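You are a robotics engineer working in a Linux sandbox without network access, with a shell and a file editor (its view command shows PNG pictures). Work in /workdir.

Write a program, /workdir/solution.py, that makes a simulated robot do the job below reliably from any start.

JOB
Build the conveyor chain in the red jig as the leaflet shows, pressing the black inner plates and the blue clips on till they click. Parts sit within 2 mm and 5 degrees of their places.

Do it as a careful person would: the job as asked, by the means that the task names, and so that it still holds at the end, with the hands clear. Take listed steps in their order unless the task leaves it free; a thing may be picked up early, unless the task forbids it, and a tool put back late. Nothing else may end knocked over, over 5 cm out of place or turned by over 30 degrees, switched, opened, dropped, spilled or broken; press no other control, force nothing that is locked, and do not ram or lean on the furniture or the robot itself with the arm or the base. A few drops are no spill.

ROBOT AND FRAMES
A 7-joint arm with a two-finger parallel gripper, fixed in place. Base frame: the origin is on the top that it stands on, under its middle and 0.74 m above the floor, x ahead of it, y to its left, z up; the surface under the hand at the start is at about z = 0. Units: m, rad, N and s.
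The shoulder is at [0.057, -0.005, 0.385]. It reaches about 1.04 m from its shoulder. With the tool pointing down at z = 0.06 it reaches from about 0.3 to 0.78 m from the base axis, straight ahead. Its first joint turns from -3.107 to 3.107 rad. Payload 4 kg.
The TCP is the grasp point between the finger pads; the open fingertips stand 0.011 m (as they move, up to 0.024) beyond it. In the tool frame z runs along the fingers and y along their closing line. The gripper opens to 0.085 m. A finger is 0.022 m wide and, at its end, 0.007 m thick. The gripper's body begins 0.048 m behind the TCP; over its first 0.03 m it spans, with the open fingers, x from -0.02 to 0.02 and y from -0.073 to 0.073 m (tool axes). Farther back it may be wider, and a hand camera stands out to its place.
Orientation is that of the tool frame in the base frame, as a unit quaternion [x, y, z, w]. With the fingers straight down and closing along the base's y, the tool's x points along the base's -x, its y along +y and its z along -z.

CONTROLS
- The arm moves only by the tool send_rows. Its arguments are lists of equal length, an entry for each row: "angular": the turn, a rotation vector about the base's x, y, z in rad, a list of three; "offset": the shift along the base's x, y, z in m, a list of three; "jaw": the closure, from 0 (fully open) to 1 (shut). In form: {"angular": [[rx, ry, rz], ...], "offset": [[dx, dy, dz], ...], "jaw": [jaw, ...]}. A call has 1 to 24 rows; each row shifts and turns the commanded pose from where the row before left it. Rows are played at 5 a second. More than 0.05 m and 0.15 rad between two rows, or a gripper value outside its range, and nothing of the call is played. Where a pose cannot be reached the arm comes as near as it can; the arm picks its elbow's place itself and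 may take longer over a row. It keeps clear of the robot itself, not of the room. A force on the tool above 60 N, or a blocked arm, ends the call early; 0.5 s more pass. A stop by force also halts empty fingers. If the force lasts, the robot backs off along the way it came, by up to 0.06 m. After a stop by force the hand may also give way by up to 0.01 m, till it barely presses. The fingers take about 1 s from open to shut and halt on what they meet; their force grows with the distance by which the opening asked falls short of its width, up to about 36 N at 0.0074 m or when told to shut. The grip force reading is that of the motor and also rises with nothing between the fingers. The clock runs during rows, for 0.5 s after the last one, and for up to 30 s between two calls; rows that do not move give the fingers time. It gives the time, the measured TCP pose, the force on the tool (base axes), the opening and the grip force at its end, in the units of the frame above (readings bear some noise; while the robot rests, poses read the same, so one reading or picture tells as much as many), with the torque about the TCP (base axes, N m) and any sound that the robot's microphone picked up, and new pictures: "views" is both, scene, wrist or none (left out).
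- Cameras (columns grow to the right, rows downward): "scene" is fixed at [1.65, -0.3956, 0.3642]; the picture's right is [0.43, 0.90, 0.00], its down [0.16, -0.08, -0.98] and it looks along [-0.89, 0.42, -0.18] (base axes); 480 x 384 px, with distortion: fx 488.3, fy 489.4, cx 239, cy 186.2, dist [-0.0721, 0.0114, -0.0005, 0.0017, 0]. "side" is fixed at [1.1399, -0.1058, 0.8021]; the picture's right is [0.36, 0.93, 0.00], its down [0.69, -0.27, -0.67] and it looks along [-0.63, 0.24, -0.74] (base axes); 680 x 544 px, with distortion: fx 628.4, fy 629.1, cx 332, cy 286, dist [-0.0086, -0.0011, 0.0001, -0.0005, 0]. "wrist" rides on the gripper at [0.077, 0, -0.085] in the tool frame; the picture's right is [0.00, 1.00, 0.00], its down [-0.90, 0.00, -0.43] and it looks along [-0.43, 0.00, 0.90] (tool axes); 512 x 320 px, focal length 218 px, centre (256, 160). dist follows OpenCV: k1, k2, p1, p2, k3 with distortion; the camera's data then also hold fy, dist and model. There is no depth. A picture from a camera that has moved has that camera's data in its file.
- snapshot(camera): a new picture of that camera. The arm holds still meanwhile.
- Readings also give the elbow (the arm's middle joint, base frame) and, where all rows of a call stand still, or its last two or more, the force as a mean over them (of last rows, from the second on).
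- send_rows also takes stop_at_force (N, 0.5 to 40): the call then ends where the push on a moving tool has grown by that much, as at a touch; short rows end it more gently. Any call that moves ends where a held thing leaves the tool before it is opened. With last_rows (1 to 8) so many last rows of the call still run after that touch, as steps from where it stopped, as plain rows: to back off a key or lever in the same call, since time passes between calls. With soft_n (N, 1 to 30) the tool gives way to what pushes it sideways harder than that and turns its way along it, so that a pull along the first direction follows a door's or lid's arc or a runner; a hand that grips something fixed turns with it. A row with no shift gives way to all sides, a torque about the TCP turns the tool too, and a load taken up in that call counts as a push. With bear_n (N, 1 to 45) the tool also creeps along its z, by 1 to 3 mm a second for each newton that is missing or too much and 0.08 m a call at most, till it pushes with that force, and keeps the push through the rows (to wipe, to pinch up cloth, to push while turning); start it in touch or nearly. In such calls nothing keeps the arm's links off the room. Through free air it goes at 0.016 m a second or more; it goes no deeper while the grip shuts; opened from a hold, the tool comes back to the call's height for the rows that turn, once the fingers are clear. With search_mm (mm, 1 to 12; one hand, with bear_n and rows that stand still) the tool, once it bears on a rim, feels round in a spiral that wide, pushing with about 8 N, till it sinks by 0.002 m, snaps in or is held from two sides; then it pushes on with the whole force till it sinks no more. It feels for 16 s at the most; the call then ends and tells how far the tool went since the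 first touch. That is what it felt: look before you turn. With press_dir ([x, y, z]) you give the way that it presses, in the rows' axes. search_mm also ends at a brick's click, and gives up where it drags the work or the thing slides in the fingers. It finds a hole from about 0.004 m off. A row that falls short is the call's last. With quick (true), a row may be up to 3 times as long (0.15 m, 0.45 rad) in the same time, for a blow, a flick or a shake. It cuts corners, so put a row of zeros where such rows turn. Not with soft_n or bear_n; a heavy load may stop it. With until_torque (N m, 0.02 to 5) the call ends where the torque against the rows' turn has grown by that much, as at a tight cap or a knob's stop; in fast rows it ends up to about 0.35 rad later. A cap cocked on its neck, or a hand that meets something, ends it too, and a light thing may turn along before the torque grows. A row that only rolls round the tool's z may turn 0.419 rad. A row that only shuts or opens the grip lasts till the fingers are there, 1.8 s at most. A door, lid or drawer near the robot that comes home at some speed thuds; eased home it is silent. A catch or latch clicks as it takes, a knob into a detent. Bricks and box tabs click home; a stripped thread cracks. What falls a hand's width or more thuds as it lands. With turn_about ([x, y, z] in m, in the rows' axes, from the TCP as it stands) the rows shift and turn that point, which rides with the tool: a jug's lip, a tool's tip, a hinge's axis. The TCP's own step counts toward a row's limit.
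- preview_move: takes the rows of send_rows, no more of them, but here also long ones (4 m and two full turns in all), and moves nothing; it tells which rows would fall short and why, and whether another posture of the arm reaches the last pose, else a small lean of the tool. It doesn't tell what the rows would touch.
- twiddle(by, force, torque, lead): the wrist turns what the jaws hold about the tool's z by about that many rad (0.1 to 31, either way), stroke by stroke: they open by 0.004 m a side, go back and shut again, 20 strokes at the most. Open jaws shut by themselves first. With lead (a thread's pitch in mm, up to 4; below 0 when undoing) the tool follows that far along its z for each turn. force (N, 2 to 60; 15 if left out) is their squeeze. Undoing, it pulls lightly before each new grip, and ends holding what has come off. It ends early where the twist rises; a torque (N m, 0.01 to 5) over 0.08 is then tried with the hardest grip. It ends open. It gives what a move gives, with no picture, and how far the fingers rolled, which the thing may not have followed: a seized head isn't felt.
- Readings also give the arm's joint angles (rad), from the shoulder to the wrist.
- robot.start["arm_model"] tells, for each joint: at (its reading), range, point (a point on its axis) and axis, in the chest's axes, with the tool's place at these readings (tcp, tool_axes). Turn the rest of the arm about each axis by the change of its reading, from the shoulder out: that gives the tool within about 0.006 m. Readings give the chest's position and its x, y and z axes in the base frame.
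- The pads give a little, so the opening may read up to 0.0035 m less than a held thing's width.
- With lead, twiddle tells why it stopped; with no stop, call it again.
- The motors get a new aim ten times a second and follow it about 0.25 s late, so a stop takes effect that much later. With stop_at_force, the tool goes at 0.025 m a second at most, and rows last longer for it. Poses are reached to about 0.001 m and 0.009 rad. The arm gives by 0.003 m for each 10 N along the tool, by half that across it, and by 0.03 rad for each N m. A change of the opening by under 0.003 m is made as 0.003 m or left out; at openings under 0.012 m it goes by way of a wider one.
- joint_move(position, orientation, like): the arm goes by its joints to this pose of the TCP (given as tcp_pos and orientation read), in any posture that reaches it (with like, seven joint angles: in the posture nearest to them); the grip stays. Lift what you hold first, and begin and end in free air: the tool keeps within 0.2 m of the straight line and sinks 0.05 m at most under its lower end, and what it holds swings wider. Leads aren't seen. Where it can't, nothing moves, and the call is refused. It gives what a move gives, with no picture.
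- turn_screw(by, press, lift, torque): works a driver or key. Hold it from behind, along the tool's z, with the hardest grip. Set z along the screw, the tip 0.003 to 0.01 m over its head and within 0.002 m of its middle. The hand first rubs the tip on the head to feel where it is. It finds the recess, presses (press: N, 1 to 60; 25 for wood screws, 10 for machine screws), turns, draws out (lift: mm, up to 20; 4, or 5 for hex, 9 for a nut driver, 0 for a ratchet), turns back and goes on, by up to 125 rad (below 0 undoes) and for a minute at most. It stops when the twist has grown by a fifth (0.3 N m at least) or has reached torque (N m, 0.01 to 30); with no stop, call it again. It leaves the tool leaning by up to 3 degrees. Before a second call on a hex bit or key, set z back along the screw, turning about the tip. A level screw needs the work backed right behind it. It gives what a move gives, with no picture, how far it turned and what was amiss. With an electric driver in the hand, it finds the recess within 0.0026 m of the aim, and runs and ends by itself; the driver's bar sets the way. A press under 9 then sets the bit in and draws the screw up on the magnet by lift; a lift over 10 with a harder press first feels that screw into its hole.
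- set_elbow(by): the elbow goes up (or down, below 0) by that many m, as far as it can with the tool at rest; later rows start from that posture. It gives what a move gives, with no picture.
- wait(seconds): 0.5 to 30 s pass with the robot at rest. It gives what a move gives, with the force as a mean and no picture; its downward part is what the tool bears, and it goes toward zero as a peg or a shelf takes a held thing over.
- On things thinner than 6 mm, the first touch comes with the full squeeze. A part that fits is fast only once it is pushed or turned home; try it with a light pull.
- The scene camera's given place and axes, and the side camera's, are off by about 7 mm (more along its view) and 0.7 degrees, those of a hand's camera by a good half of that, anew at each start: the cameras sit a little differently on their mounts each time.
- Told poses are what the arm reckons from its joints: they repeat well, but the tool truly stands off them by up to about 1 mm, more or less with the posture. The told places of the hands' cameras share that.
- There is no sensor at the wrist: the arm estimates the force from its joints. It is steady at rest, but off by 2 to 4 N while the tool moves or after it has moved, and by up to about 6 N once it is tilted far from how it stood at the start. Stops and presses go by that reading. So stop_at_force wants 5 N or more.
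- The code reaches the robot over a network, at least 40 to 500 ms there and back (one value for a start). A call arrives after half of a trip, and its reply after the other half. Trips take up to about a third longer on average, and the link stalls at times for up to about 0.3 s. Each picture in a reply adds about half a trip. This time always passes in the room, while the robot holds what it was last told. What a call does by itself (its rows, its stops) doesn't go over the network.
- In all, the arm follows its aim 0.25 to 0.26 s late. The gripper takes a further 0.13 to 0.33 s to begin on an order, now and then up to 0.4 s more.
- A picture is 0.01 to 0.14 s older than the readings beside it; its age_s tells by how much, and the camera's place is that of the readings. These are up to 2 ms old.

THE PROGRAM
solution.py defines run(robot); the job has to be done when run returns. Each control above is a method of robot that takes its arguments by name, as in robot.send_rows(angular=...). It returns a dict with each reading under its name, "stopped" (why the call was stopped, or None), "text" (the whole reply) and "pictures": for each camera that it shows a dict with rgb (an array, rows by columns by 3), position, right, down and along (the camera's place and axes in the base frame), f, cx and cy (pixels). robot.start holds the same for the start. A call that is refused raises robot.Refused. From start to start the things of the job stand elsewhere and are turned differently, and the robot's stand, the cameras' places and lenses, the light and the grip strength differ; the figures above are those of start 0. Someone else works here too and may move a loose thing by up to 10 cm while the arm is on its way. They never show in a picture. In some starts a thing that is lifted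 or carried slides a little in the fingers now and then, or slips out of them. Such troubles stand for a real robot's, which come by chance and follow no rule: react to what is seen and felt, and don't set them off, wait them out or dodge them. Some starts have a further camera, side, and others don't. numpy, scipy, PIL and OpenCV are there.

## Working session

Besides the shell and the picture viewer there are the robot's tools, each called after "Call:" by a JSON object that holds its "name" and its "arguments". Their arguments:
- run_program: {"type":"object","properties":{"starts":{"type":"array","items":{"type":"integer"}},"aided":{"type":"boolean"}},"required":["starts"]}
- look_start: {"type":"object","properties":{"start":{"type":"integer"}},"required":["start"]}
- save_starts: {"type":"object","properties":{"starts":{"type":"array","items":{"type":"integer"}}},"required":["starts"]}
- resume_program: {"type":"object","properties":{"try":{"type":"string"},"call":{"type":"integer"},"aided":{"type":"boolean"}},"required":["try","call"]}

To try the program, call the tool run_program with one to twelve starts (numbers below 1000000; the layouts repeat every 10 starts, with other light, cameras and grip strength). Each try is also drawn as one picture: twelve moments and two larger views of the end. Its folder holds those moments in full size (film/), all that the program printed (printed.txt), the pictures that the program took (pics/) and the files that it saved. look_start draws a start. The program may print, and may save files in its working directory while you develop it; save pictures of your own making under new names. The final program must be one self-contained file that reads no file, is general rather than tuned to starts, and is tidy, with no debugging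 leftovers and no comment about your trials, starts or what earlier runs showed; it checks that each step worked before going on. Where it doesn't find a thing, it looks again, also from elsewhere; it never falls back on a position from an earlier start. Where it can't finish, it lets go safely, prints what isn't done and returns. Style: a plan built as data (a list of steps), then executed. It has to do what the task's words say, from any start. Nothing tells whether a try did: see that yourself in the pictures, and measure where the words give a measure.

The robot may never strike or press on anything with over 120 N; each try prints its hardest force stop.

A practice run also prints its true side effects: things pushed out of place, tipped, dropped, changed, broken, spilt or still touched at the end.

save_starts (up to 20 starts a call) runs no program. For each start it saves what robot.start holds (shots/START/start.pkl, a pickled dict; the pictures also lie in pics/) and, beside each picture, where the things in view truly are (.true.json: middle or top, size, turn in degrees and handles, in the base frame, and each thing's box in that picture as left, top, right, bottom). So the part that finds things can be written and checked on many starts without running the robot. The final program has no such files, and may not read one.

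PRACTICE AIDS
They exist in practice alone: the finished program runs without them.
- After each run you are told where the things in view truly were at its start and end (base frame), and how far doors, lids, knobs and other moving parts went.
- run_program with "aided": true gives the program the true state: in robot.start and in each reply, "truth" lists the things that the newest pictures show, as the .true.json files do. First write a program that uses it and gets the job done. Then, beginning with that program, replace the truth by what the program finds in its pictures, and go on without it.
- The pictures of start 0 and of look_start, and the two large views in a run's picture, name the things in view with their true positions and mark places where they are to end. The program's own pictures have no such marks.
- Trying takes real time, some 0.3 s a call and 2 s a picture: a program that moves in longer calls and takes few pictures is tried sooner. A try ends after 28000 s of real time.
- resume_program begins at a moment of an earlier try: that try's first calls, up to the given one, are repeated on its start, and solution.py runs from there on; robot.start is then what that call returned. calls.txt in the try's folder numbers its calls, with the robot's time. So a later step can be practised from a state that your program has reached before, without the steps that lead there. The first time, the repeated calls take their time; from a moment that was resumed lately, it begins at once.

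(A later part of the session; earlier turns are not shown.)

```bash
cd /workdir && ls && cat build.sh && wc -l src/* && cat src/a_geometry.py src/b_arm.py
```

```text
__pycache__
build.sh
core.py
dev.py
devlog.py
dims.py
dims2.py
geo.py
mont.py
pics
runs
shots
solution.py
src
start0
tail_survey.py
tmp
xlib.py
#!/bin/sh
# dev: build core.py from src/*.py, and solution.py = core + optional tail
cd /workdir; cat src/[a-z]_*.py > core.py; cat core.py $1 > solution.py
  115 src/a_geometry.py
  170 src/b_arm.py
  197 src/c_vision.py
  188 src/d_things.py
   85 src/e_bench.py
  755 total
"""Builds the conveyor chain in the red jig.

The wrist camera surveys the bench and is calibrated on the empty jig. The plan is a list of
steps, one for each part and each press. A part is found, gripped, measured in the fingers
against the jig, let down by touch and checked in a picture; a press has to be heard to snap.

Poses are 4 x 4 matrices in the base frame; lengths are in m, angles in rad, forces in N.
"""
from collections import namedtuple
from dataclasses import dataclass
from itertools import product

import cv2
import numpy as np
from scipy.optimize import least_squares
from scipy.spatial.transform import Rotation

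inv = np.linalg.inv


class Failure(Exception):
    """An action did not have the effect that it should have."""


# ---------------------------------------------------------------------------- frames

def shift(x=0.0, y=0.0, z=0.0):
    x, y, z = np.broadcast_arrays(x, y, z)
    pose = np.tile(np.eye(4), x.shape + (1, 1))
    pose[..., :3, 3] = np.stack([x, y, z], -1)
    return pose


def turn(axis, angle):
    i, j = {"x": (1, 2), "y": (2, 0), "z": (0, 1)}[axis]
    pose = np.tile(np.eye(4), np.shape(angle) + (1, 1))
    pose[..., i, i] = pose[..., j, j] = np.cos(angle)
    pose[..., j, i] = np.sin(angle)
    pose[..., i, j] = -np.sin(angle)
    return pose


def flat(x, y, yaw, z=0.0):
    """The pose of something that lies level."""
    return shift(x, y, z) @ turn("z", yaw)


def hand(yaw, pitch):
    """Fingers down, the camera on the side that yaw points to; pitch swings the fingers that way."""
    return turn("z", yaw) @ turn("x", np.pi) @ turn("y", pitch)


def nudge(step):
    """The pose made of three shifts and a rotation vector."""
    pose = shift(*step[:3])
    pose[:3, :3] = Rotation.from_rotvec(step[3:6]).as_matrix()
    return pose


def offset(pose):
    """The inverse of nudge."""
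    return np.r_[pose[:3, 3], Rotation.from_matrix(pose[:3, :3]).as_rotvec()]


def carry(pose, points):
    """Points given in the frame of a pose (or of each of many), in the frame around it."""
    return points @ np.swapaxes(pose[..., :3, :3], -1, -2) + pose[..., None, :3, 3]


def place_of(pose):
    return pose[..., :3, 3]


def yaw_of(pose):
    return np.arctan2(-pose[..., 0, 1], pose[..., 1, 1])


def apart(a, b):
    """The level distance between two poses."""
    return np.linalg.norm(a[..., :2, 3] - b[..., :2, 3], axis=-1)


def wrap(angle, period=2 * np.pi):
    return (angle + period / 2) % period - period / 2


def ramp(value, zero, one):
    return np.clip((value - zero) / (one - zero), 0.0, 1.0)


def grid(*axes):
    """All combinations of the values on the axes, as one flat array for each axis."""
    return [a.ravel() for a in np.meshgrid(*axes, indexing="ij")]


class Box:
    """An obstacle, given by its extent along the axes of a pose."""

    def __init__(self, x, y, z, pose=np.eye(4)):
        low, high = np.array([x, y, z], float).T
        self.half = (high - low) / 2
        self.into = inv(pose @ shift(*(high + low) / 2))

    def distance(self, points):
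        beyond = np.abs(points @ self.into[:3, :3].T + self.into[:3, 3]) - self.half
        return np.linalg.norm(np.maximum(beyond, 0), axis=-1)

    def hides(self, eye, points):
        """Whether the lines from the eye to the points run through the box."""
        start = self.into[:3, :3] @ eye + self.into[:3, 3]
        along = (points - eye) @ self.into[:3, :3].T + 1e-12
        a, b = (-self.half - start) / along, (self.half - start) / along
        return np.maximum(np.minimum(a, b).max(-1), 0) < np.minimum(np.maximum(a, b).min(-1), 1)


# ---------------------------------------------------------------------------- the robot

SHOULDER = np.array([0.06, 0.0, 0.385])
UPPER_ARM, FOREARM, WRIST_TO_TCP = 0.4208, 0.3143, 0.3095
JOINT_LOW = np.array([-3.05, -2.19, -3.05, 0.04, -3.05, -2.04, -3.05])
JOINT_HIGH = np.array([1.8, 2.19, 3.05, 2.53, 3.05, 2.04, 3.05])    # the post bounds the first
OPEN = 0.0852
LENS = np.array([0.077, 0.0, -0.0855])                      # the camera in the tool frame
GAZE = np.array([-0.3, 0.0, 0.954])                         # its line of sight past the fingers
STAND = [
    Box((-0.085, 0.123), (-0.133, 0.213), (0.07, 0.10)),    # the shelf that bears the arm
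    Box((-0.10, 0.10), (-0.10, 0.10), (0.0, 0.07)),         # its foot
    Box((0.01, 0.11), (-0.05, 0.05), (0.10, 0.44)),         # the arm's first link
    Box((-0.09, -0.015), (0.135, 0.205), (0.10, 1.2)),      # the post on the shelf
]


def fingertip(gap):
    """How far the fingertips stand beyond the TCP at an opening."""
    return np.sqrt(0.05715 ** 2 - (gap / 2 - 0.0057) ** 2) - 0.033


def hand_balls(gap):
    """The fingers and the rest of the hand, each as balls (x, y, z, radius) in the tool frame."""
    tip, half = fingertip(gap), gap / 2
    fingers, body = [], []
    for side, x in product((-1, 1), (-0.007, 0.0, 0.007)):
        fingers += [(x, side * (half + r), tip - back, r)
                    for back, r in ((0.004, 0.004), (0.012, 0.004), (0.021, 0.005), (0.033, 0.008))]
    for side in (-1, 1):
        body += [(0, side * (half + 0.012), tip - 0.054, 0.019),
                 (0, side * 0.052, -0.07, 0.022), (0, side * 0.02, -0.07, 0.022),
                 (0.078, side * 0.014, -0.095, 0.022), (0.06, side * 0.022, -0.15, 0.028),
                 (-0.036, side * 0.012, -0.09, 0.024), (-0.036, side * 0.012, -0.115, 0.024)]
    body += [(0.045, 0, -0.10, 0.022)] + [(0, 0, -z, 0.048) for z in np.arange(0.12, 0.33, 0.04)]
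    return np.array(fingers), np.array(body)


def clearance(poses, balls, boxes):
    """For each pose of the tool, the least distance between the balls and the boxes."""
    centres = carry(poses, balls[:, :3])
    return np.min([(box.distance(centres) - balls[:, 3]).min(-1) for box in boxes], axis=0)


def strain(joints):
    """Grows as the joints come near their limits, and is endless beyond them."""
    room = np.minimum(joints - JOINT_LOW, JOINT_HIGH - joints)
    wanted = np.array([0.3, 0.3, 0.3, 0.35, 1.2, 0.4, 1.2])
    cost = (np.maximum(1 - room / wanted, 0) ** 2).sum(-1) * 4
    return np.where((room > 0.07).all(-1), cost, np.inf)


def postures(poses):
    """For each pose of the tool, the easiest joint angles and their cost (endless out of reach)."""
    swivel, flip = grid(np.linspace(-0.6, 0.6, 7), (1.0, -1.0))
    poses = poses[..., None, :, :]
    reach = place_of(poses) - WRIST_TO_TCP * poses[..., :3, 2] - SHOULDER
    span = np.linalg.norm(reach, axis=-1, keepdims=True)
    out = reach / span
    up = np.array([0, 0, 1.0]) - out * out[..., 2:]
    up /= np.linalg.norm(up, axis=-1, keepdims=True)
    ahead = np.clip((span ** 2 + UPPER_ARM ** 2 - FOREARM ** 2) / (2 * span), -UPPER_ARM, UPPER_ARM)
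    aside = np.cos(swivel)[:, None] * up + np.sin(swivel)[:, None] * np.cross(up, out)
    elbow = ahead * out + np.sqrt(UPPER_ARM ** 2 - ahead ** 2) * aside
    q1 = np.arctan2(elbow[..., 1], elbow[..., 0])
    q2 = np.arccos(np.clip(elbow[..., 2] / UPPER_ARM, -1, 1))
    frame = turn("z", q1) @ turn("y", q2)
    forearm = np.einsum("...ji,...j->...i", frame[..., :3, :3], reach - elbow)
    q3 = -np.arctan2(forearm[..., 1], forearm[..., 0])
    q4 = np.arctan2(np.hypot(forearm[..., 0], forearm[..., 1]), forearm[..., 2])
    frame = frame @ turn("z", -q3) @ turn("y", q4)
    wrist = np.swapaxes(frame, -1, -2) @ poses @ turn("z", np.pi)
    q5 = -np.arctan2(flip * wrist[..., 1, 2], flip * wrist[..., 0, 2])
    q6 = flip * np.arccos(np.clip(wrist[..., 2, 2], -1, 1))
    q7 = -np.arctan2(flip * wrist[..., 2, 1], -flip * wrist[..., 2, 0])
    joints = np.stack([q1, q2, q3, q4, q5, q6, q7], -1)
    cost = strain(joints) + swivel ** 2 + 0.1 * q5 ** 2 + 0.05 * q7 ** 2
    best = cost.argmin(-1)[..., None]
    return np.take_along_axis(joints, best[..., None], -2)[..., 0, :], cost.min(-1)


def bearing(poses):
    """The direction in which poses lie from the shoulder."""
    return np.arctan2(poses[..., 1, 3] - SHOULDER[1], poses[..., 0, 3] - SHOULDER[0])


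def line(start, end, step=0.03):
    """Poses along a straight move, a row apart. The hand turns the way that keeps the wrist free."""
    yaws = [yaw_of(pose @ turn("x", np.pi)) for pose in (start, end)]
    leans = [turn("z", -yaw) @ pose for yaw, pose in zip(yaws, (start, end))]
    first, last = [b + wrap(yaw - b) for yaw, b in zip(yaws, (bearing(start), bearing(end)))]
    tilt = Rotation.from_matrix(leans[1][:3, :3] @ leans[0][:3, :3].T).as_rotvec()
    way = place_of(end) - place_of(start)
    count = max(1, np.linalg.norm(way) / step, np.hypot(last - first, np.linalg.norm(tilt)) / 0.12)
    share = np.linspace(0, 1, int(np.ceil(count)) + 1)[1:]
    poses = turn("z", first + share * (last - first))
    poses[:, :3, :3] @= Rotation.from_rotvec(share[:, None] * tilt).as_matrix() @ leans[0][:3, :3]
    poses[:, :3, 3] = place_of(start) + share[:, None] * way
    return poses


def lines(corners):
    return np.concatenate([line(a, b) for a, b in zip(corners, corners[1:])])


class Arm:
    """Sends poses to the robot as rows, and keeps track of the pose that it has been told."""

    def __init__(self, robot):
        self.robot = robot
        self.reply = robot.start
        self.aim = self.pose
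        self.opening = OPEN

    @property
    def pose(self):
        pose = shift(*self.reply["tcp_pos"])
        pose[:3, :3] = Rotation.from_quat(self.reply["orientation"]).as_matrix()
        return pose

    @property
    def gap(self):
        return self.reply["finger_gap"]

    def rows(self, poses):
        before = np.concatenate([self.aim[None], poses[:-1]])
        turns = Rotation.from_matrix(poses[:, :3, :3] @ np.swapaxes(before[:, :3, :3], 1, 2))
        return dict(angular=turns.as_rotvec().round(6).tolist(),
                    offset=(place_of(poses) - place_of(before)).round(6).tolist(),
                    jaw=[float(ramp(self.opening, OPEN, 0.0002))] * len(poses))

    def send(self, poses, **options):
        self.reply = self.robot.send_rows(**self.rows(poses), **options)
        self.aim = poses[-1]

    def follow(self, poses, rest=1, views="none"):
        """Moves through free air. Anything that ends the move early is a failure."""
        poses = np.concatenate([poses] + [poses[-1:]] * rest)
        for first in range(0, len(poses), 24):
            self.send(poses[first:first + 24], views=views if first + 24 >= len(poses) else "none")
            miss = offset(inv(self.aim) @ self.pose)
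            if self.reply["stopped"] or np.abs(miss[:3]).max() > 0.008 or np.abs(miss[3:]).max() > 0.05:
                self.aim = self.pose
                raise Failure(self.reply["stopped"] or "the arm fell short of its aim")

    def move(self, pose, step=0.03, **options):
        self.follow(line(self.aim, pose, step), **options)

    def feel(self, pose, force):
        """Moves straight toward a pose until the tool touches something. Tells whether it did."""
        start, way = self.aim, place_of(pose) - place_of(self.aim)
        length = np.linalg.norm(way)
        self.send(line(start, pose, max(0.003, length / 23)), stop_at_force=force)
        if self.reply["stopped"]:
            self.aim = shift(*way * (way @ (place_of(self.pose) - place_of(start))) / length ** 2) @ start
        return bool(self.reply["stopped"])

    def set_fingers(self, opening):
        self.opening = min(opening, OPEN)
        self.send(np.array([self.aim] * 3))

    def swing(self, pose):
        """Goes to a pose by the joints, and so takes on the easiest posture for it."""
        self.reply = self.robot.joint_move(
            position=place_of(pose).tolist(),
            orientation=Rotation.from_matrix(pose[:3, :3]).as_quat().tolist(),
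            like=postures(pose)[0].tolist())
        self.aim = self.pose if self.reply["stopped"] else pose
```

```bash
cd /workdir && cat src/c_vision.py
```

```text
# ---------------------------------------------------------------------------- pictures

ALWAYS, FACING, AVERTED = 0, 1, -1


def camera_pose(picture):
    axes = np.stack([picture["right"], picture["down"], picture["along"]], 1)
    pose = shift(*picture["position"])
    pose[:3, :3] = Rotation.from_matrix(axes).as_matrix()
    return pose


def sample(image, pixels):
    """The values of an image at sub-pixel places; zero outside of it."""
    places = np.clip(pixels, -5, 5000).reshape(-1, 2).astype(np.float32)
    padded = np.resize(places, (len(places) // 1024 + 1, 1024, 2))
    values = cv2.remap(image, padded, None, cv2.INTER_LINEAR).reshape((-1,) + image.shape[2:])
    return values[:len(places)].reshape(pixels.shape[:-1] + image.shape[2:])


class View:
    """A picture of the wrist camera, with its colours judged against the green of the table."""

    def __init__(self, picture, tool, gap, green=None):
        self.told = self.pose = camera_pose(picture)
        self.tool, self.gap = tool, gap
        self.focal = picture["f"]
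        self.centre = np.array([picture["cx"], picture["cy"]]) - 0.5
        logs = np.log(cv2.GaussianBlur(picture["rgb"].astype(np.float32), (0, 0), 0.6) + 6)
        tones = np.dstack([logs.mean(2), logs[..., 0] - logs[..., 1], logs[..., 2] - logs[..., 1]])
        lit = tones[tones[..., 0] > 3.7]
        if green is None:
            green = np.median(lit[lit[:, 1] < np.percentile(lit[:, 1], 20)], axis=0)
        table = lit[(np.abs(lit - green)[:, 1:] < 0.07).all(1)]
        self.green = np.median(table, axis=0) if len(table) > 5000 else green
        self.image = picture["rgb"].astype(np.float32) / np.exp(self.green[0])
        self.colours = self.classify(*np.moveaxis(tones - self.green, 2, 0))
        self.clear = np.ones(tones.shape[:2], np.float32)

    @staticmethod
    def classify(light, red, blue):
        table = ramp(np.hypot(red, blue), 0.16, 0.09)
        weight = cv2.GaussianBlur(table, (0, 0), 12) + 0.01
        light = light - cv2.GaussianBlur(table * light, (0, 0), 12) / weight
        grey = (1 - table) * ramp(red, 0.48, 0.38) * ramp(blue, -0.16, -0.08) * ramp(blue, 0.5, 0.35)
        warm = ramp(blue, -0.1, -0.2)
        yellow = warm * ramp(red + blue, 0.11, 0.04)
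        wood = (warm - yellow) * ramp(red, 0.75, 0.62)
        return dict(table=table, other=1 - table, ground=np.maximum(table, wood), wood=wood, grey=grey,
                    black=grey * ramp(light, 0.3, 0.15), white=grey * ramp(light, 0.05, 0.3),
                    dim=ramp(light, 0.4, 0.1), yellow=yellow, blue=ramp(blue, 0.3, 0.45),
                    red=ramp(red, 0.5, 0.75) * ramp(blue, -0.3, -0.15))

    @property
    def eye(self):
        return place_of(self.pose)

    def pixels(self, points):
        """Where points of the camera's own frame show."""
        return self.centre + self.focal * points[..., :2] / np.maximum(points[..., 2:], 1e-3)

    def rays(self, pixels):
        return np.c_[(pixels - self.centre) / self.focal, np.ones(len(pixels))] @ self.pose[:3, :3].T

    def on_level(self, pixels, z):
        """The points at a height that show at these pixels."""
        rays = self.rays(pixels)
        return self.eye + rays * (self.eye[2] - z) / np.maximum(-rays[:, 2:], 1e-3)

    def screen(self, boxes, margin=0.004):
        """Marks what the boxes and the hand itself hide."""
        tip, boxes = fingertip(self.gap) + margin, list(boxes)
        boxes.append(Box((-0.02, 0.018), (-0.08, 0.08), (-0.07, -0.05), self.tool))
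        for side in (self.tool, self.tool @ turn("z", np.pi)):
            inner, wide = self.gap / 2 - margin, 0.011 + margin
            boxes.append(Box((-wide, wide), (inner, inner + 0.014 + 2 * margin), (-0.05, tip), side))
            boxes.append(Box((-0.02, 0.02), (inner + 0.008, 0.08), (-0.05, tip - 0.044), side))
        height, width = self.clear.shape
        rows, columns = grid(np.arange(0.5, height, 2), np.arange(0.5, width, 2))
        ends = self.on_level(np.c_[columns, rows], 0.0)
        hidden = np.any([box.hides(self.eye, ends) for box in boxes], axis=0)
        self.clear = cv2.resize(np.float32(~hidden).reshape(height // 2, -1), (width, height))

    def sees(self, points):
        return sample(self.clear, self.pixels(carry(inv(self.pose), points))) > 0.99


def match(views, pattern, poses):
    """How well a pattern of (colour, points) is met at each pose, and how much of it is in sight."""
    score, sight = 1.0, 1.0
    for colour, points in pattern:
        found, seen = 0.0, 0.0
        for view in views:
            pixels = view.pixels(carry(np.float32(inv(view.pose) @ poses), np.float32(points)))
            clear = sample(view.clear, pixels)
            found = found + (sample(view.colours[colour], pixels) * clear).mean(-1)
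            seen = seen + clear.mean(-1)
        score, sight = score * found / (seen + 0.02), np.minimum(sight, seen)
    return score, sight


def best_match(views, pattern, poses, step, rounds=3):
    """The best of some level poses, improved in ever finer steps (m, rad), and its score."""
    if not len(poses):
        return None, 0.0
    for scale in 0.5 ** np.arange(rounds + 1):
        score, sight = match(views, pattern, poses)
        score = score * ramp(sight, 0.3, 0.7)
        best = poses[score.argmax()]
        around = (-1, -0.5, 0, 0.5, 1)
        x, y, yaw = grid(around, around, around)
        poses = best @ flat(x * step[0] * scale, y * step[0] * scale, yaw * step[1] * scale)
    return best, score.max()


def spots(view, colour, z, spacing):
    """Poses on the table, about a spacing apart, over which a picture has a colour at a height."""
    rows, columns = np.nonzero(view.colours[colour] * view.clear > 0.5)
    points = view.on_level(np.c_[columns, rows], z)
    points = points[np.linalg.norm(points - view.eye, axis=1) < 2.2 * view.eye[2]]
    cells = np.unique(np.round(points[:, 0] / spacing) + 1j * np.round(points[:, 1] / spacing))
    return shift(cells.real * spacing, cells.imag * spacing)


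def edge_offsets(image, pixels, normals, window):
    """How far along its normal the nearest clear edge lies from each pixel, and its strength."""
    steps = np.arange(-2 * window - 1, 2 * window + 1.1, 0.5)
    across = pixels[:, None] + steps[:, None] * normals[:, None]
    along = normals[:, None, ::-1] * (1, -1)
    profile = np.atleast_3d(np.mean([sample(image, across + k * along) for k in (-0.8, 0, 0.8)], axis=0))
    slope = np.linalg.norm(profile[:, 3:] + profile[:, 2:-1] - profile[:, 1:-2] - profile[:, :-3], axis=2) / 2
    steps = steps[2:-3] + 0.25
    left, middle, right = slope[:, :-2], slope[:, 1:-1], slope[:, 2:]
    merit = ((middle >= left) & (middle > right)) * np.sqrt(middle) * np.exp(-0.5 * (steps / window) ** 2)
    at = np.arange(len(pixels)), merit.argmax(1)
    between = 0.25 * (left[at] - right[at]) / np.minimum(left[at] - 2 * middle[at] + right[at], -1e-6)
    return steps[at[1]] + np.clip(between, -0.5, 0.5), middle[at] * (merit[at] > 0)


def fit_edges(view, edges, pose, spread, windows=(3, 2, 1.5, 1, 1), colour=None, first=None):
    """Fits a model's edges to a picture, or to the patches of one colour in it.

    edges has a row (x, y, z, normal x, normal y, when it shows) for each point of a level rim. The
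    pose is expected to be right within a spread (three shifts, three turns); the fit begins at
    first, if given. Returns the fitted pose and the share of its points that lie on an edge.
    """
    image = view.image if colour is None else view.colours[colour]
    normals = np.c_[edges[:, 3:5], np.zeros(len(edges))]
    seen, spread = inv(view.pose) @ pose, np.maximum(spread, 1e-6)
    state = np.zeros(6) if first is None else offset(inv(pose) @ first) / spread

    def project(points, values):
        return view.pixels(carry(seen @ nudge(values * spread), points))

    for window in windows:
        eye = place_of(inv(seen @ nudge(state * spread)))
        facing = ((eye - edges[:, :3]) * normals).sum(1)
        shown = (facing * edges[:, 5] >= 0) & (sample(view.clear, project(edges[:, :3], state)) > 0.99)
        if shown.sum() < 8:
            return pose, 0.0
        points = edges[shown, :3]
        pixels = project(points, state)
        across = (project(points + 1e-4 * np.cross((0, 0, 1), normals[shown]), state) - pixels)[:, ::-1] * (1, -1)
        across /= np.linalg.norm(across, axis=1, keepdims=True) + 1e-12
        miss, strength = edge_offsets(image, pixels, across, window)
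        trust = ramp(strength, 0.03, 0.15)
        slopes = np.stack([((project(points, state + 0.01 * e) - pixels) * across).sum(1) / 0.01
                           for e in np.eye(6)], 1)
        change = np.zeros(6)
        for slack in (2.0, 1.0, 0.6, 0.4, 0.4):
            weight = trust / (1 + ((slopes @ change - miss) / (slack * window)) ** 2) / (0.8 * window) ** 2
            change = np.linalg.solve(slopes.T @ (weight[:, None] * slopes) + np.eye(6),
                                     slopes.T @ (weight * miss) - state)
        state = state + change
    on_edge = (np.abs(slopes @ change - miss) < 0.8) * trust
    return pose @ nudge(state * spread), on_edge.sum() / (len(on_edge) + 5)


def calibrate(views, fits, points):
    """From a level thing as fitted in pictures from many sides: its pose, and the camera's true
    pose in its told frame."""
    start = flat(*place_of(fits[0])[:2], yaw_of(fits[0]))
    spread = np.r_[0.01, 0.01, 0.05, 0.0003, [0.004] * 3, [0.008] * 3, [0.0004] * 3 * len(views)]
    shown = [points[view.sees(carry(fit, points))] for view, fit in zip(views, fits)]
    found = [view.pixels(carry(inv(view.pose) @ fit, p)) for view, fit, p in zip(views, fits, shown)]

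    def misses(state):
        x = state * spread
        poses = [inv(view.told @ nudge(x[4:10])) @ shift(*slack) @ start @ flat(*x[:4])
                 for view, slack in zip(views, x[10:].reshape(-1, 3))]
        return np.concatenate([state] + [(view.pixels(carry(pose, p)) - pixels).ravel() / 1.5
                                         for view, pose, p, pixels in zip(views, poses, shown, found)])

    x = least_squares(misses, np.zeros(len(spread)), diff_step=1e-3).x * spread
    return start @ flat(*x[:4]), nudge(x[4:10])
```

```bash
cd /workdir && cat src/d_things.py src/e_bench.py tail_survey.py devlog.py dev.py
```

```text
# ---------------------------------------------------------------------------- the things

def circle(radius, x=0.0, count=20):
    """An outline as rows of (x, y, normal x, normal y)."""
    angle = (np.arange(count) + 0.5) * 2 * np.pi / count
    normal = np.c_[np.cos(angle), np.sin(angle)]
    return np.c_[radius * normal + (x, 0), normal]


def rectangle(long, wide, x=0.0, step=0.004):
    sides = []
    for sign in (-1, 1):
        sides += [(x + a, sign * wide, 0, sign) for a in np.arange(0.003 - long, long - 0.002, step)]
        sides += [(x + sign * long, a, sign, 0) for a in np.arange(0.003 - wide, wide - 0.002, step / 2)]
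    return np.array(sides)


def stadium(radius, count=28):
    ends = circle(radius, count=count)
    ends[:, 0] += PITCH / 2 * np.sign(ends[:, 2])
    along = np.linspace(-0.022, 0.022, count // 3)
    return np.r_[ends, [(x, side * radius, 0, side) for x in along for side in (-1, 1)]]


def pair(radius, count=20):
    return np.r_[circle(radius, -PITCH / 2, count), circle(radius, PITCH / 2, count)]


def hollow(outline):
    return outline * (1, 1, -1, -1)


def at_height(outline, z):
    return np.c_[outline[:, :2], np.full(len(outline), z)]


def rim(outline, z, when=ALWAYS):
    return np.c_[at_height(outline, z), outline[:, 2:], np.full(len(outline), when)]


def wall(outline, low, high):
    """The edges of an upright wall that stand out against what is behind it."""
    return np.r_[rim(outline, low, FACING), rim(outline, high, AVERTED)]


def patch(xs, ys, z):
    x, y = grid(xs, ys)
    return np.c_[x, y, np.full(len(x), z)]


PITCH = 0.05
JIG_TOP, STEEL_TOP, CHAIN_TOP = 0.012, 0.0168, 0.052
JIG_OUTLINE = wall(rectangle(0.155, 0.03), 0.0, JIG_TOP)
JIG_EDGES = np.r_[JIG_OUTLINE, rim(rectangle(0.1423, 0.022), STEEL_TOP, AVERTED)]
POCKET_EDGES = np.concatenate([rim(hollow(rectangle(0.0385, 0.0137, x)), STEEL_TOP, AVERTED)
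                               for x in (-PITCH, PITCH)])
JIG_PATTERN = [
    ("red", at_height(rectangle(0.149, 0.0265, step=0.016), JIG_TOP)),
    ("red", patch((-0.08, -0.05, -0.02, 0.02, 0.05, 0.08), (-0.006, 0.006), JIG_TOP)),
    ("grey", patch((-0.135, -0.115, -0.097, 0.0, 0.097, 0.115, 0.135), (-0.012, 0.012), STEEL_TOP)),
    ("table", at_height(rectangle(0.167, 0.042, step=0.025), 0.006)),
]

CARD_SLOPE = turn("x", np.radians(60))
CARD_PATTERN = [
    ("other", carry(CARD_SLOPE, patch(np.linspace(-0.2, 0.2, 9), (0.008, 0.06, 0.15), 0))),
    ("other", carry(CARD_SLOPE, patch((-0.2, 0.2), np.linspace(0.01, 0.15, 6), 0))),
    ("table", patch(np.linspace(-0.2, 0.2, 9), (-0.008,), 0)),
    ("table", carry(CARD_SLOPE, patch((-0.224, 0.224), np.linspace(0.01, 0.15, 6), 0))),
]

BOARD_HALF, BOARD_TOP, RAIL_TOP = 0.1, 0.006, 0.018
BOARD_PATTERN = [
    ("other", at_height(rectangle(0.094, 0.094, step=0.03), BOARD_TOP)),
    ("wood", patch(np.linspace(-0.085, 0.085, 6), np.linspace(-0.085, 0.085, 6), BOARD_TOP)),
    ("table", at_height(rectangle(0.107, 0.107, step=0.03), 0.003)),
]

# A grip: the place along the part, the turn of the closing line from across the part (None: any),
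# the width between the pads, the height of the fingertips over the part's underside, and whether
# the part can go into the jig held that way.
Grip = namedtuple("Grip", "x closing width tips fits")
LENGTHWISE = np.pi / 2


@dataclass(eq=False)
class Kind:
    """A kind of part. Its frame has x along it and z up from the middle of its underside."""
    name: str
    long: float
    wide: float
    high: float
    pattern: list
    edges: np.ndarray
    grips: list


def plate_face(radius, z):
    return np.r_[patch((-0.013, 0.0, 0.013), (-0.6 * radius, 0.0, 0.6 * radius), z),
                 patch((-PITCH / 2, PITCH / 2), (-0.8 * radius, 0.8 * radius), z),
                 patch((-PITCH / 2 - 0.8 * radius, PITCH / 2 + 0.8 * radius), (0.0,), z)]


def link(name, colour, post, high, top_edges):
    pattern = [(colour, plate_face(0.0125, 0.004)), ("table", at_height(stadium(0.018, 12), 0.002)),
               ("other", at_height(pair(0.8 * post, 6), high))]
    grips = [Grip(0.0, LENGTHWISE, PITCH + 2 * post, 0.007, True)]
    grips += [Grip(x, None, 2 * post, 0.007, False) for x in (-PITCH / 2, PITCH / 2)]
    return Kind(name, 0.0375, 0.0125, high, pattern, np.r_[wall(stadium(0.0125), 0, 0.004), top_edges], grips)


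def plate(name, colour, radius, hole, high, tips):
    pattern = [(colour, plate_face(radius, high)), ("ground", at_height(stadium(radius + 0.005, 12), high / 2))]
    edges = np.r_[wall(stadium(radius), 0, high), wall(hollow(pair(hole, 14)), 0, high)]
    grips = [Grip(0.0, 0.0, 2 * radius, tips, True), Grip(0.0, LENGTHWISE, PITCH + 2 * radius, 0.0, True)]
    return Kind(name, PITCH / 2 + radius, radius, high, pattern, edges, grips)


PIN_LINK = link("pin link", "yellow", 0.0045, 0.04, rim(pair(0.0045, 12), 0.0385, AVERTED))
BUSH_LINK = link("bush link", "black", 0.0075, 0.024,
                 np.r_[rim(pair(0.0073), 0.0238, AVERTED), rim(hollow(pair(0.0048, 14)), 0.024)])
ROLLER = Kind("roller", 0.0115, 0.0115, 0.016,
              [("white", at_height(circle(0.0095, count=10), 0.016)),
               ("dim", at_height(circle(0.003, count=5), 0.016)),
               ("table", at_height(circle(0.021, count=12), 0.008))],
              np.r_[wall(circle(0.0115, count=36), 0, 0.016), rim(hollow(circle(0.0078, count=28)), 0.016)],
              [Grip(0.0, None, 0.023, 0.003, True)])
INNER_PLATE = plate("inner plate", "black", 0.0125, 0.0076, 0.004, -0.004)
OUTER_PLATE = plate("outer plate", "yellow", 0.0125, 0.0047, 0.004, -0.004)
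CLIP = plate("clip", "blue", 0.0095, 0.0047, 0.002, -0.0022)
LOOSE_KINDS, BOARD_KINDS = (PIN_LINK, BUSH_LINK, ROLLER), (INNER_PLATE, OUTER_PLATE, CLIP)


def spun(poses, yaws):
    return (poses[:, None] @ turn("z", yaws)).reshape(-1, 4, 4)


def find_jig(views):
    """The pose of the empty jig, or None."""
    poses = np.concatenate([spots(view, "grey", STEEL_TOP, 0.008) for view in views])
    poses = poses[match(views, [("red", at_height(circle(0.027), JIG_TOP))], poses)[0] > 0.15]
    pose, score = best_match(views, JIG_PATTERN, spun(poses, np.arange(0, np.pi, 0.06)), (0.008, 0.06))
    return pose if score > 0.2 else None


def fit_empty_jig(view, pose):
    """The jig's pose as one picture has it, even if the camera isn't yet calibrated; or None."""
    spread = (0.01, 0.01, 0.008, 0.012, 0.012, 0.03)
    rough, _ = fit_edges(view, JIG_OUTLINE, pose, spread, (12, 8, 5, 3), "table")
    pose, share = fit_edges(view, np.r_[JIG_EDGES, POCKET_EDGES], pose, spread, (2, 1.5, 1, 1), first=rough)
    return pose if share > 0.8 else None


def find_card(views, jig):
    """The pose of the lower edge of the leaflet, which stands beside the jig; or None."""
    side, x, y, yaw = grid((0, np.pi), np.arange(-0.24, 0.25, 0.02), np.arange(0.13, 0.42, 0.015),
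                           np.arange(-0.48, 0.5, 0.08))
    pose, score = best_match(views, CARD_PATTERN, jig @ turn("z", side) @ flat(x, y, yaw), (0.02, 0.08))
    return pose if score > 0.5 else None


def find_board(views):
    """The pose of the wooden board that the plates lie on, or None."""
    poses = np.concatenate([spots(view, "wood", BOARD_TOP, 0.01) for view in views])
    poses = poses[match(views, [("table", at_height(circle(0.15), 0))], poses)[0] > 0.4]
    pose, score = best_match(views, BOARD_PATTERN, spun(poses, np.arange(0, np.pi / 2, 0.08)), (0.01, 0.08))
    return pose if score > 0.35 else None


def find_parts(view, kind, z):
    """The poses and scores of the parts of a kind that a picture shows standing at a height."""
    colour, face = kind.pattern[0]
    poses = shift(z=z) @ spots(view, "other" if kind is ROLLER else colour, z + face[0, 2], 0.003)
    ring = [("ground", at_height(circle(kind.wide + 0.012, count=12), face[0, 2]))]
    poses = poses[match([view], ring, poses)[0] > 0.25]
    poses = spun(poses, np.zeros(1) if kind is ROLLER else np.arange(0, np.pi, 0.2))
    score, sight = match([view], kind.pattern, poses)
    likely = (score > 0.3) & (sight > 0.8)
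    poses, score, found = poses[likely], score[likely], []
    while len(poses):
        pose, value = best_match([view], kind.pattern, poses[[score.argmax()]], (0.003, 0.2), rounds=2)
        if value > 0.4:
            found.append((pose, value))
        others = apart(poses, pose) > kind.long + 0.005
        poses, score = poses[others], score[others]
    return found


# ---------------------------------------------------------------------------- the bench

TABLE = Box((-2, 2), (-2, 2), (-1, 0))


def raised(pose, z):
    return shift(z=max(z - pose[2, 3], 0.0)) @ pose


class Bench:
    """What is known of the bench, and the moves through free air that build and use this knowledge."""

    def __init__(self, arm):
        self.arm = arm
        self.mount = np.eye(4)      # the camera's true pose, from its told pose
        self.green = None
        self.jig = None
        self.walls = [Box((-2, 2), (-2, 2), (0, 0.28))]     # until the leaflet is known: stay above it

    def obstacles(self):
        boxes = STAND + self.walls + [TABLE]
        if self.jig is not None:
            boxes.append(Box((-0.155, 0.155), (-0.03, 0.03), (0, CHAIN_TOP), self.jig))
        return boxes

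    def room(self, poses):
        return clearance(poses, np.concatenate(hand_balls(OPEN)), self.obstacles())

    def route(self, goal):
        """The lowest free path to a pose, or None."""
        start = self.arm.aim
        margin = min(0.012, max(self.room(np.array([start, goal])).min() - 0.002, 0.001))
        for z in (0.0, 0.11, 0.14, 0.18, 0.24, 0.32, 0.38):
            leave, arrive = raised(start, z), raised(goal, z)
            direct = line(leave, arrive)
            middle = direct[len(direct) // 2]
            for push in (0.0, 0.08, -0.08, 0.16):
                via = shift(push * np.cos(bearing(middle)), push * np.sin(bearing(middle))) @ middle
                path = lines([start, leave, via, arrive, goal])
                if self.room(path).min() > margin and np.isfinite(postures(path)[1]).all():
                    return path
        return None

    def look(self):
        """A new picture from where the hand is."""
        picture = self.arm.robot.snapshot(camera="wrist")["pictures"]["wrist"]
        view = View(picture, self.arm.pose, self.arm.gap, self.green)
        view.pose = view.told @ self.mount
        view.screen(STAND)
        if self.green is None:
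            self.green = view.green
        return view

    def look_at(self, point, distance, yaw=None, pitch=0.3):
        """Looks at a point, with the hand set about as asked."""
        outward = bearing(shift(*point))
        yaw = outward if yaw is None else yaw
        yaws, pitches = grid(yaw + np.linspace(-np.pi, np.pi, 17)[1:], pitch + np.linspace(-1.0, 0.8, 13))
        poses = shift(*point) @ hand(yaws, pitches) @ shift(*-LENS - distance * GAZE)
        cost = postures(poses)[1] + (yaws - yaw) ** 2 + 4 * (pitches - pitch) ** 2
        cost[self.room(poses) < 0.015] = np.inf
        for index in np.argsort(cost)[:min(12, np.isfinite(cost).sum())]:
            path = self.route(poses[index])
            if path is not None:
                self.arm.follow(path, rest=2)
                return self.look()
        return None

    def first_sight(self):
        """Rises, turns the camera outward and looks round until it has the jig."""
        arm = self.arm
        arm.move(raised(arm.aim, 0.40))
        outward = bearing(arm.aim)
        high = flat(*SHOULDER[:2], outward) @ shift(0.44, 0, 0.42)
        arm.swing(high @ hand(0, 0.3))
        views = []
        for yaw, pitch in ((0, 0.3), (0.8, 0.6), (-0.8, 0.6), (0, -0.2)):
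            arm.move(high @ hand(yaw, pitch), rest=2)
            views.append(self.look())
            self.jig = find_jig(views)
            if self.jig is not None:
                return views
        raise Failure("the jig is not to be seen")


sys_path=__import__('sys').path.insert(0,'/workdir')
from devlog import Logged
def run(robot):
    robot=Logged(robot)
    try:
        arm=Arm(robot);b=Bench(arm);robot.arm=arm
        views=b.first_sight()
        def pt(s,y=0): return carry(b.jig,np.array([[s,y,0]]))[0]
        def rep(tag): print(tag,arm.reply['t'],np.round(arm.reply['tcp_pos'],2),np.round(arm.reply['joint angles'],1),np.round(postures(arm.aim)[0],1))
        rep('first')
        views.append(b.look_at(pt(0),0.43));rep('mid')
        b.jig=find_jig(views)
        if abs(wrap(yaw_of(b.jig)-bearing(b.jig)))>np.pi/2: b.jig=b.jig@turn('z',np.pi)
        for s in (0.27,-0.27):
            views.append(b.look_at(pt(s),0.43));rep('s')
        b.walls=[Box((-1,1),(0.19,1),(0,0.28),b.jig),Box((-1,1),(-1,-0.19),(0,0.28),b.jig)]
        for yaw,pitch in ((1.57,0.45),(1.57,-0.15),(0,0.1),(-1.57,-0.15),(-1.57,0.45)):
            b.look_at(pt(0),0.2,yaw_of(b.jig)+yaw,pitch);rep('cal')
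    finally: robot.save()
"dev only: wraps the robot and logs every call"
import pickle,time,numpy as np,cv2
class Logged:
    def __init__(s,robot):
        s._r=robot;s.start=robot.start;s.Refused=robot.Refused;s.arm=None;s.t0=time.time();s.log=[];s._add('start',{},robot.start)
    def _add(s,name,kw,r):
        d={k:v for k,v in r.items() if k!='pictures'}
        if r.get('pictures') and 'wrist' in r['pictures']:
            p=dict(r['pictures']['wrist']);p['png']=cv2.imencode('.png',p.pop('rgb'))[1];d['wrist']=p
        s.log.append(dict(name=name,kw=kw,reply=d,aim=None if s.arm is None else s.arm.aim.copy(),clock=time.time()-s.t0))
    def __getattr__(s,name):
        f=getattr(s._r,name)
        def g(*a,**kw):
            r=f(*a,**kw);s._add(name,kw,r);return r
        return g
    def note(s,**kw): s.log.append(dict(name='note',**kw))
    def save(s):
        pickle.dump(s.log,open('log.pkl','wb'));print('real time %.0f s, calls %d'%(time.time()-s.t0,len(s.log)))
def read(path):
    log=pickle.load(open(path+'/log.pkl','rb'))
    for e in log:
        p=e.get('reply',{}).get('wrist')
        if p: p['rgb']=cv2.imdecode(p['png'],1)
    return log
import sys,time,glob;sys.path.insert(0,'/workdir')
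from core import *
from devlog import read
from mont import mont
np.set_printoptions(precision=3,suppress=True,linewidth=200)
def views_of(d):
    log=read(d);V=[];g=None;last=None
    for e in log:
        if 'reply' not in e: continue
        r=e['reply']
        if 'tcp_pos' in r: last=r
        if 'wrist' in r and e['name']!='start':
            T=shift(*last['tcp_pos']);T[:3,:3]=Rotation.from_quat(last['orientation']).as_matrix()
            v=View(r['wrist'],T,last['finger_gap'],g);v.screen(STAND);v.rgb=r['wrist']['rgb'];v.truth=r.get('truth');v.aim=e['aim'];V.append(v)
            if g is None: g=v.green
    return V
def dots(v,im,pose,P,col,s=1,r=0):
    for p in v.pixels(carry(inv(v.pose)@pose,P[:,:3])): cv2.circle(im,tuple(np.int32(np.clip((p+.5)*s-.5,-99,9999).round()).tolist()),r,col,-1)
def bgr(v,s=1): return cv2.resize(v.rgb[...,::-1].copy(),None,fx=s,fy=s,interpolation=cv2.INTER_CUBIC)
NAME={'pin link':PIN_LINK,'bush link':BUSH_LINK,'nylon roller':ROLLER,'inner plate':INNER_PLATE,'outer plate':OUTER_PLATE,'push-on clip':CLIP}
```

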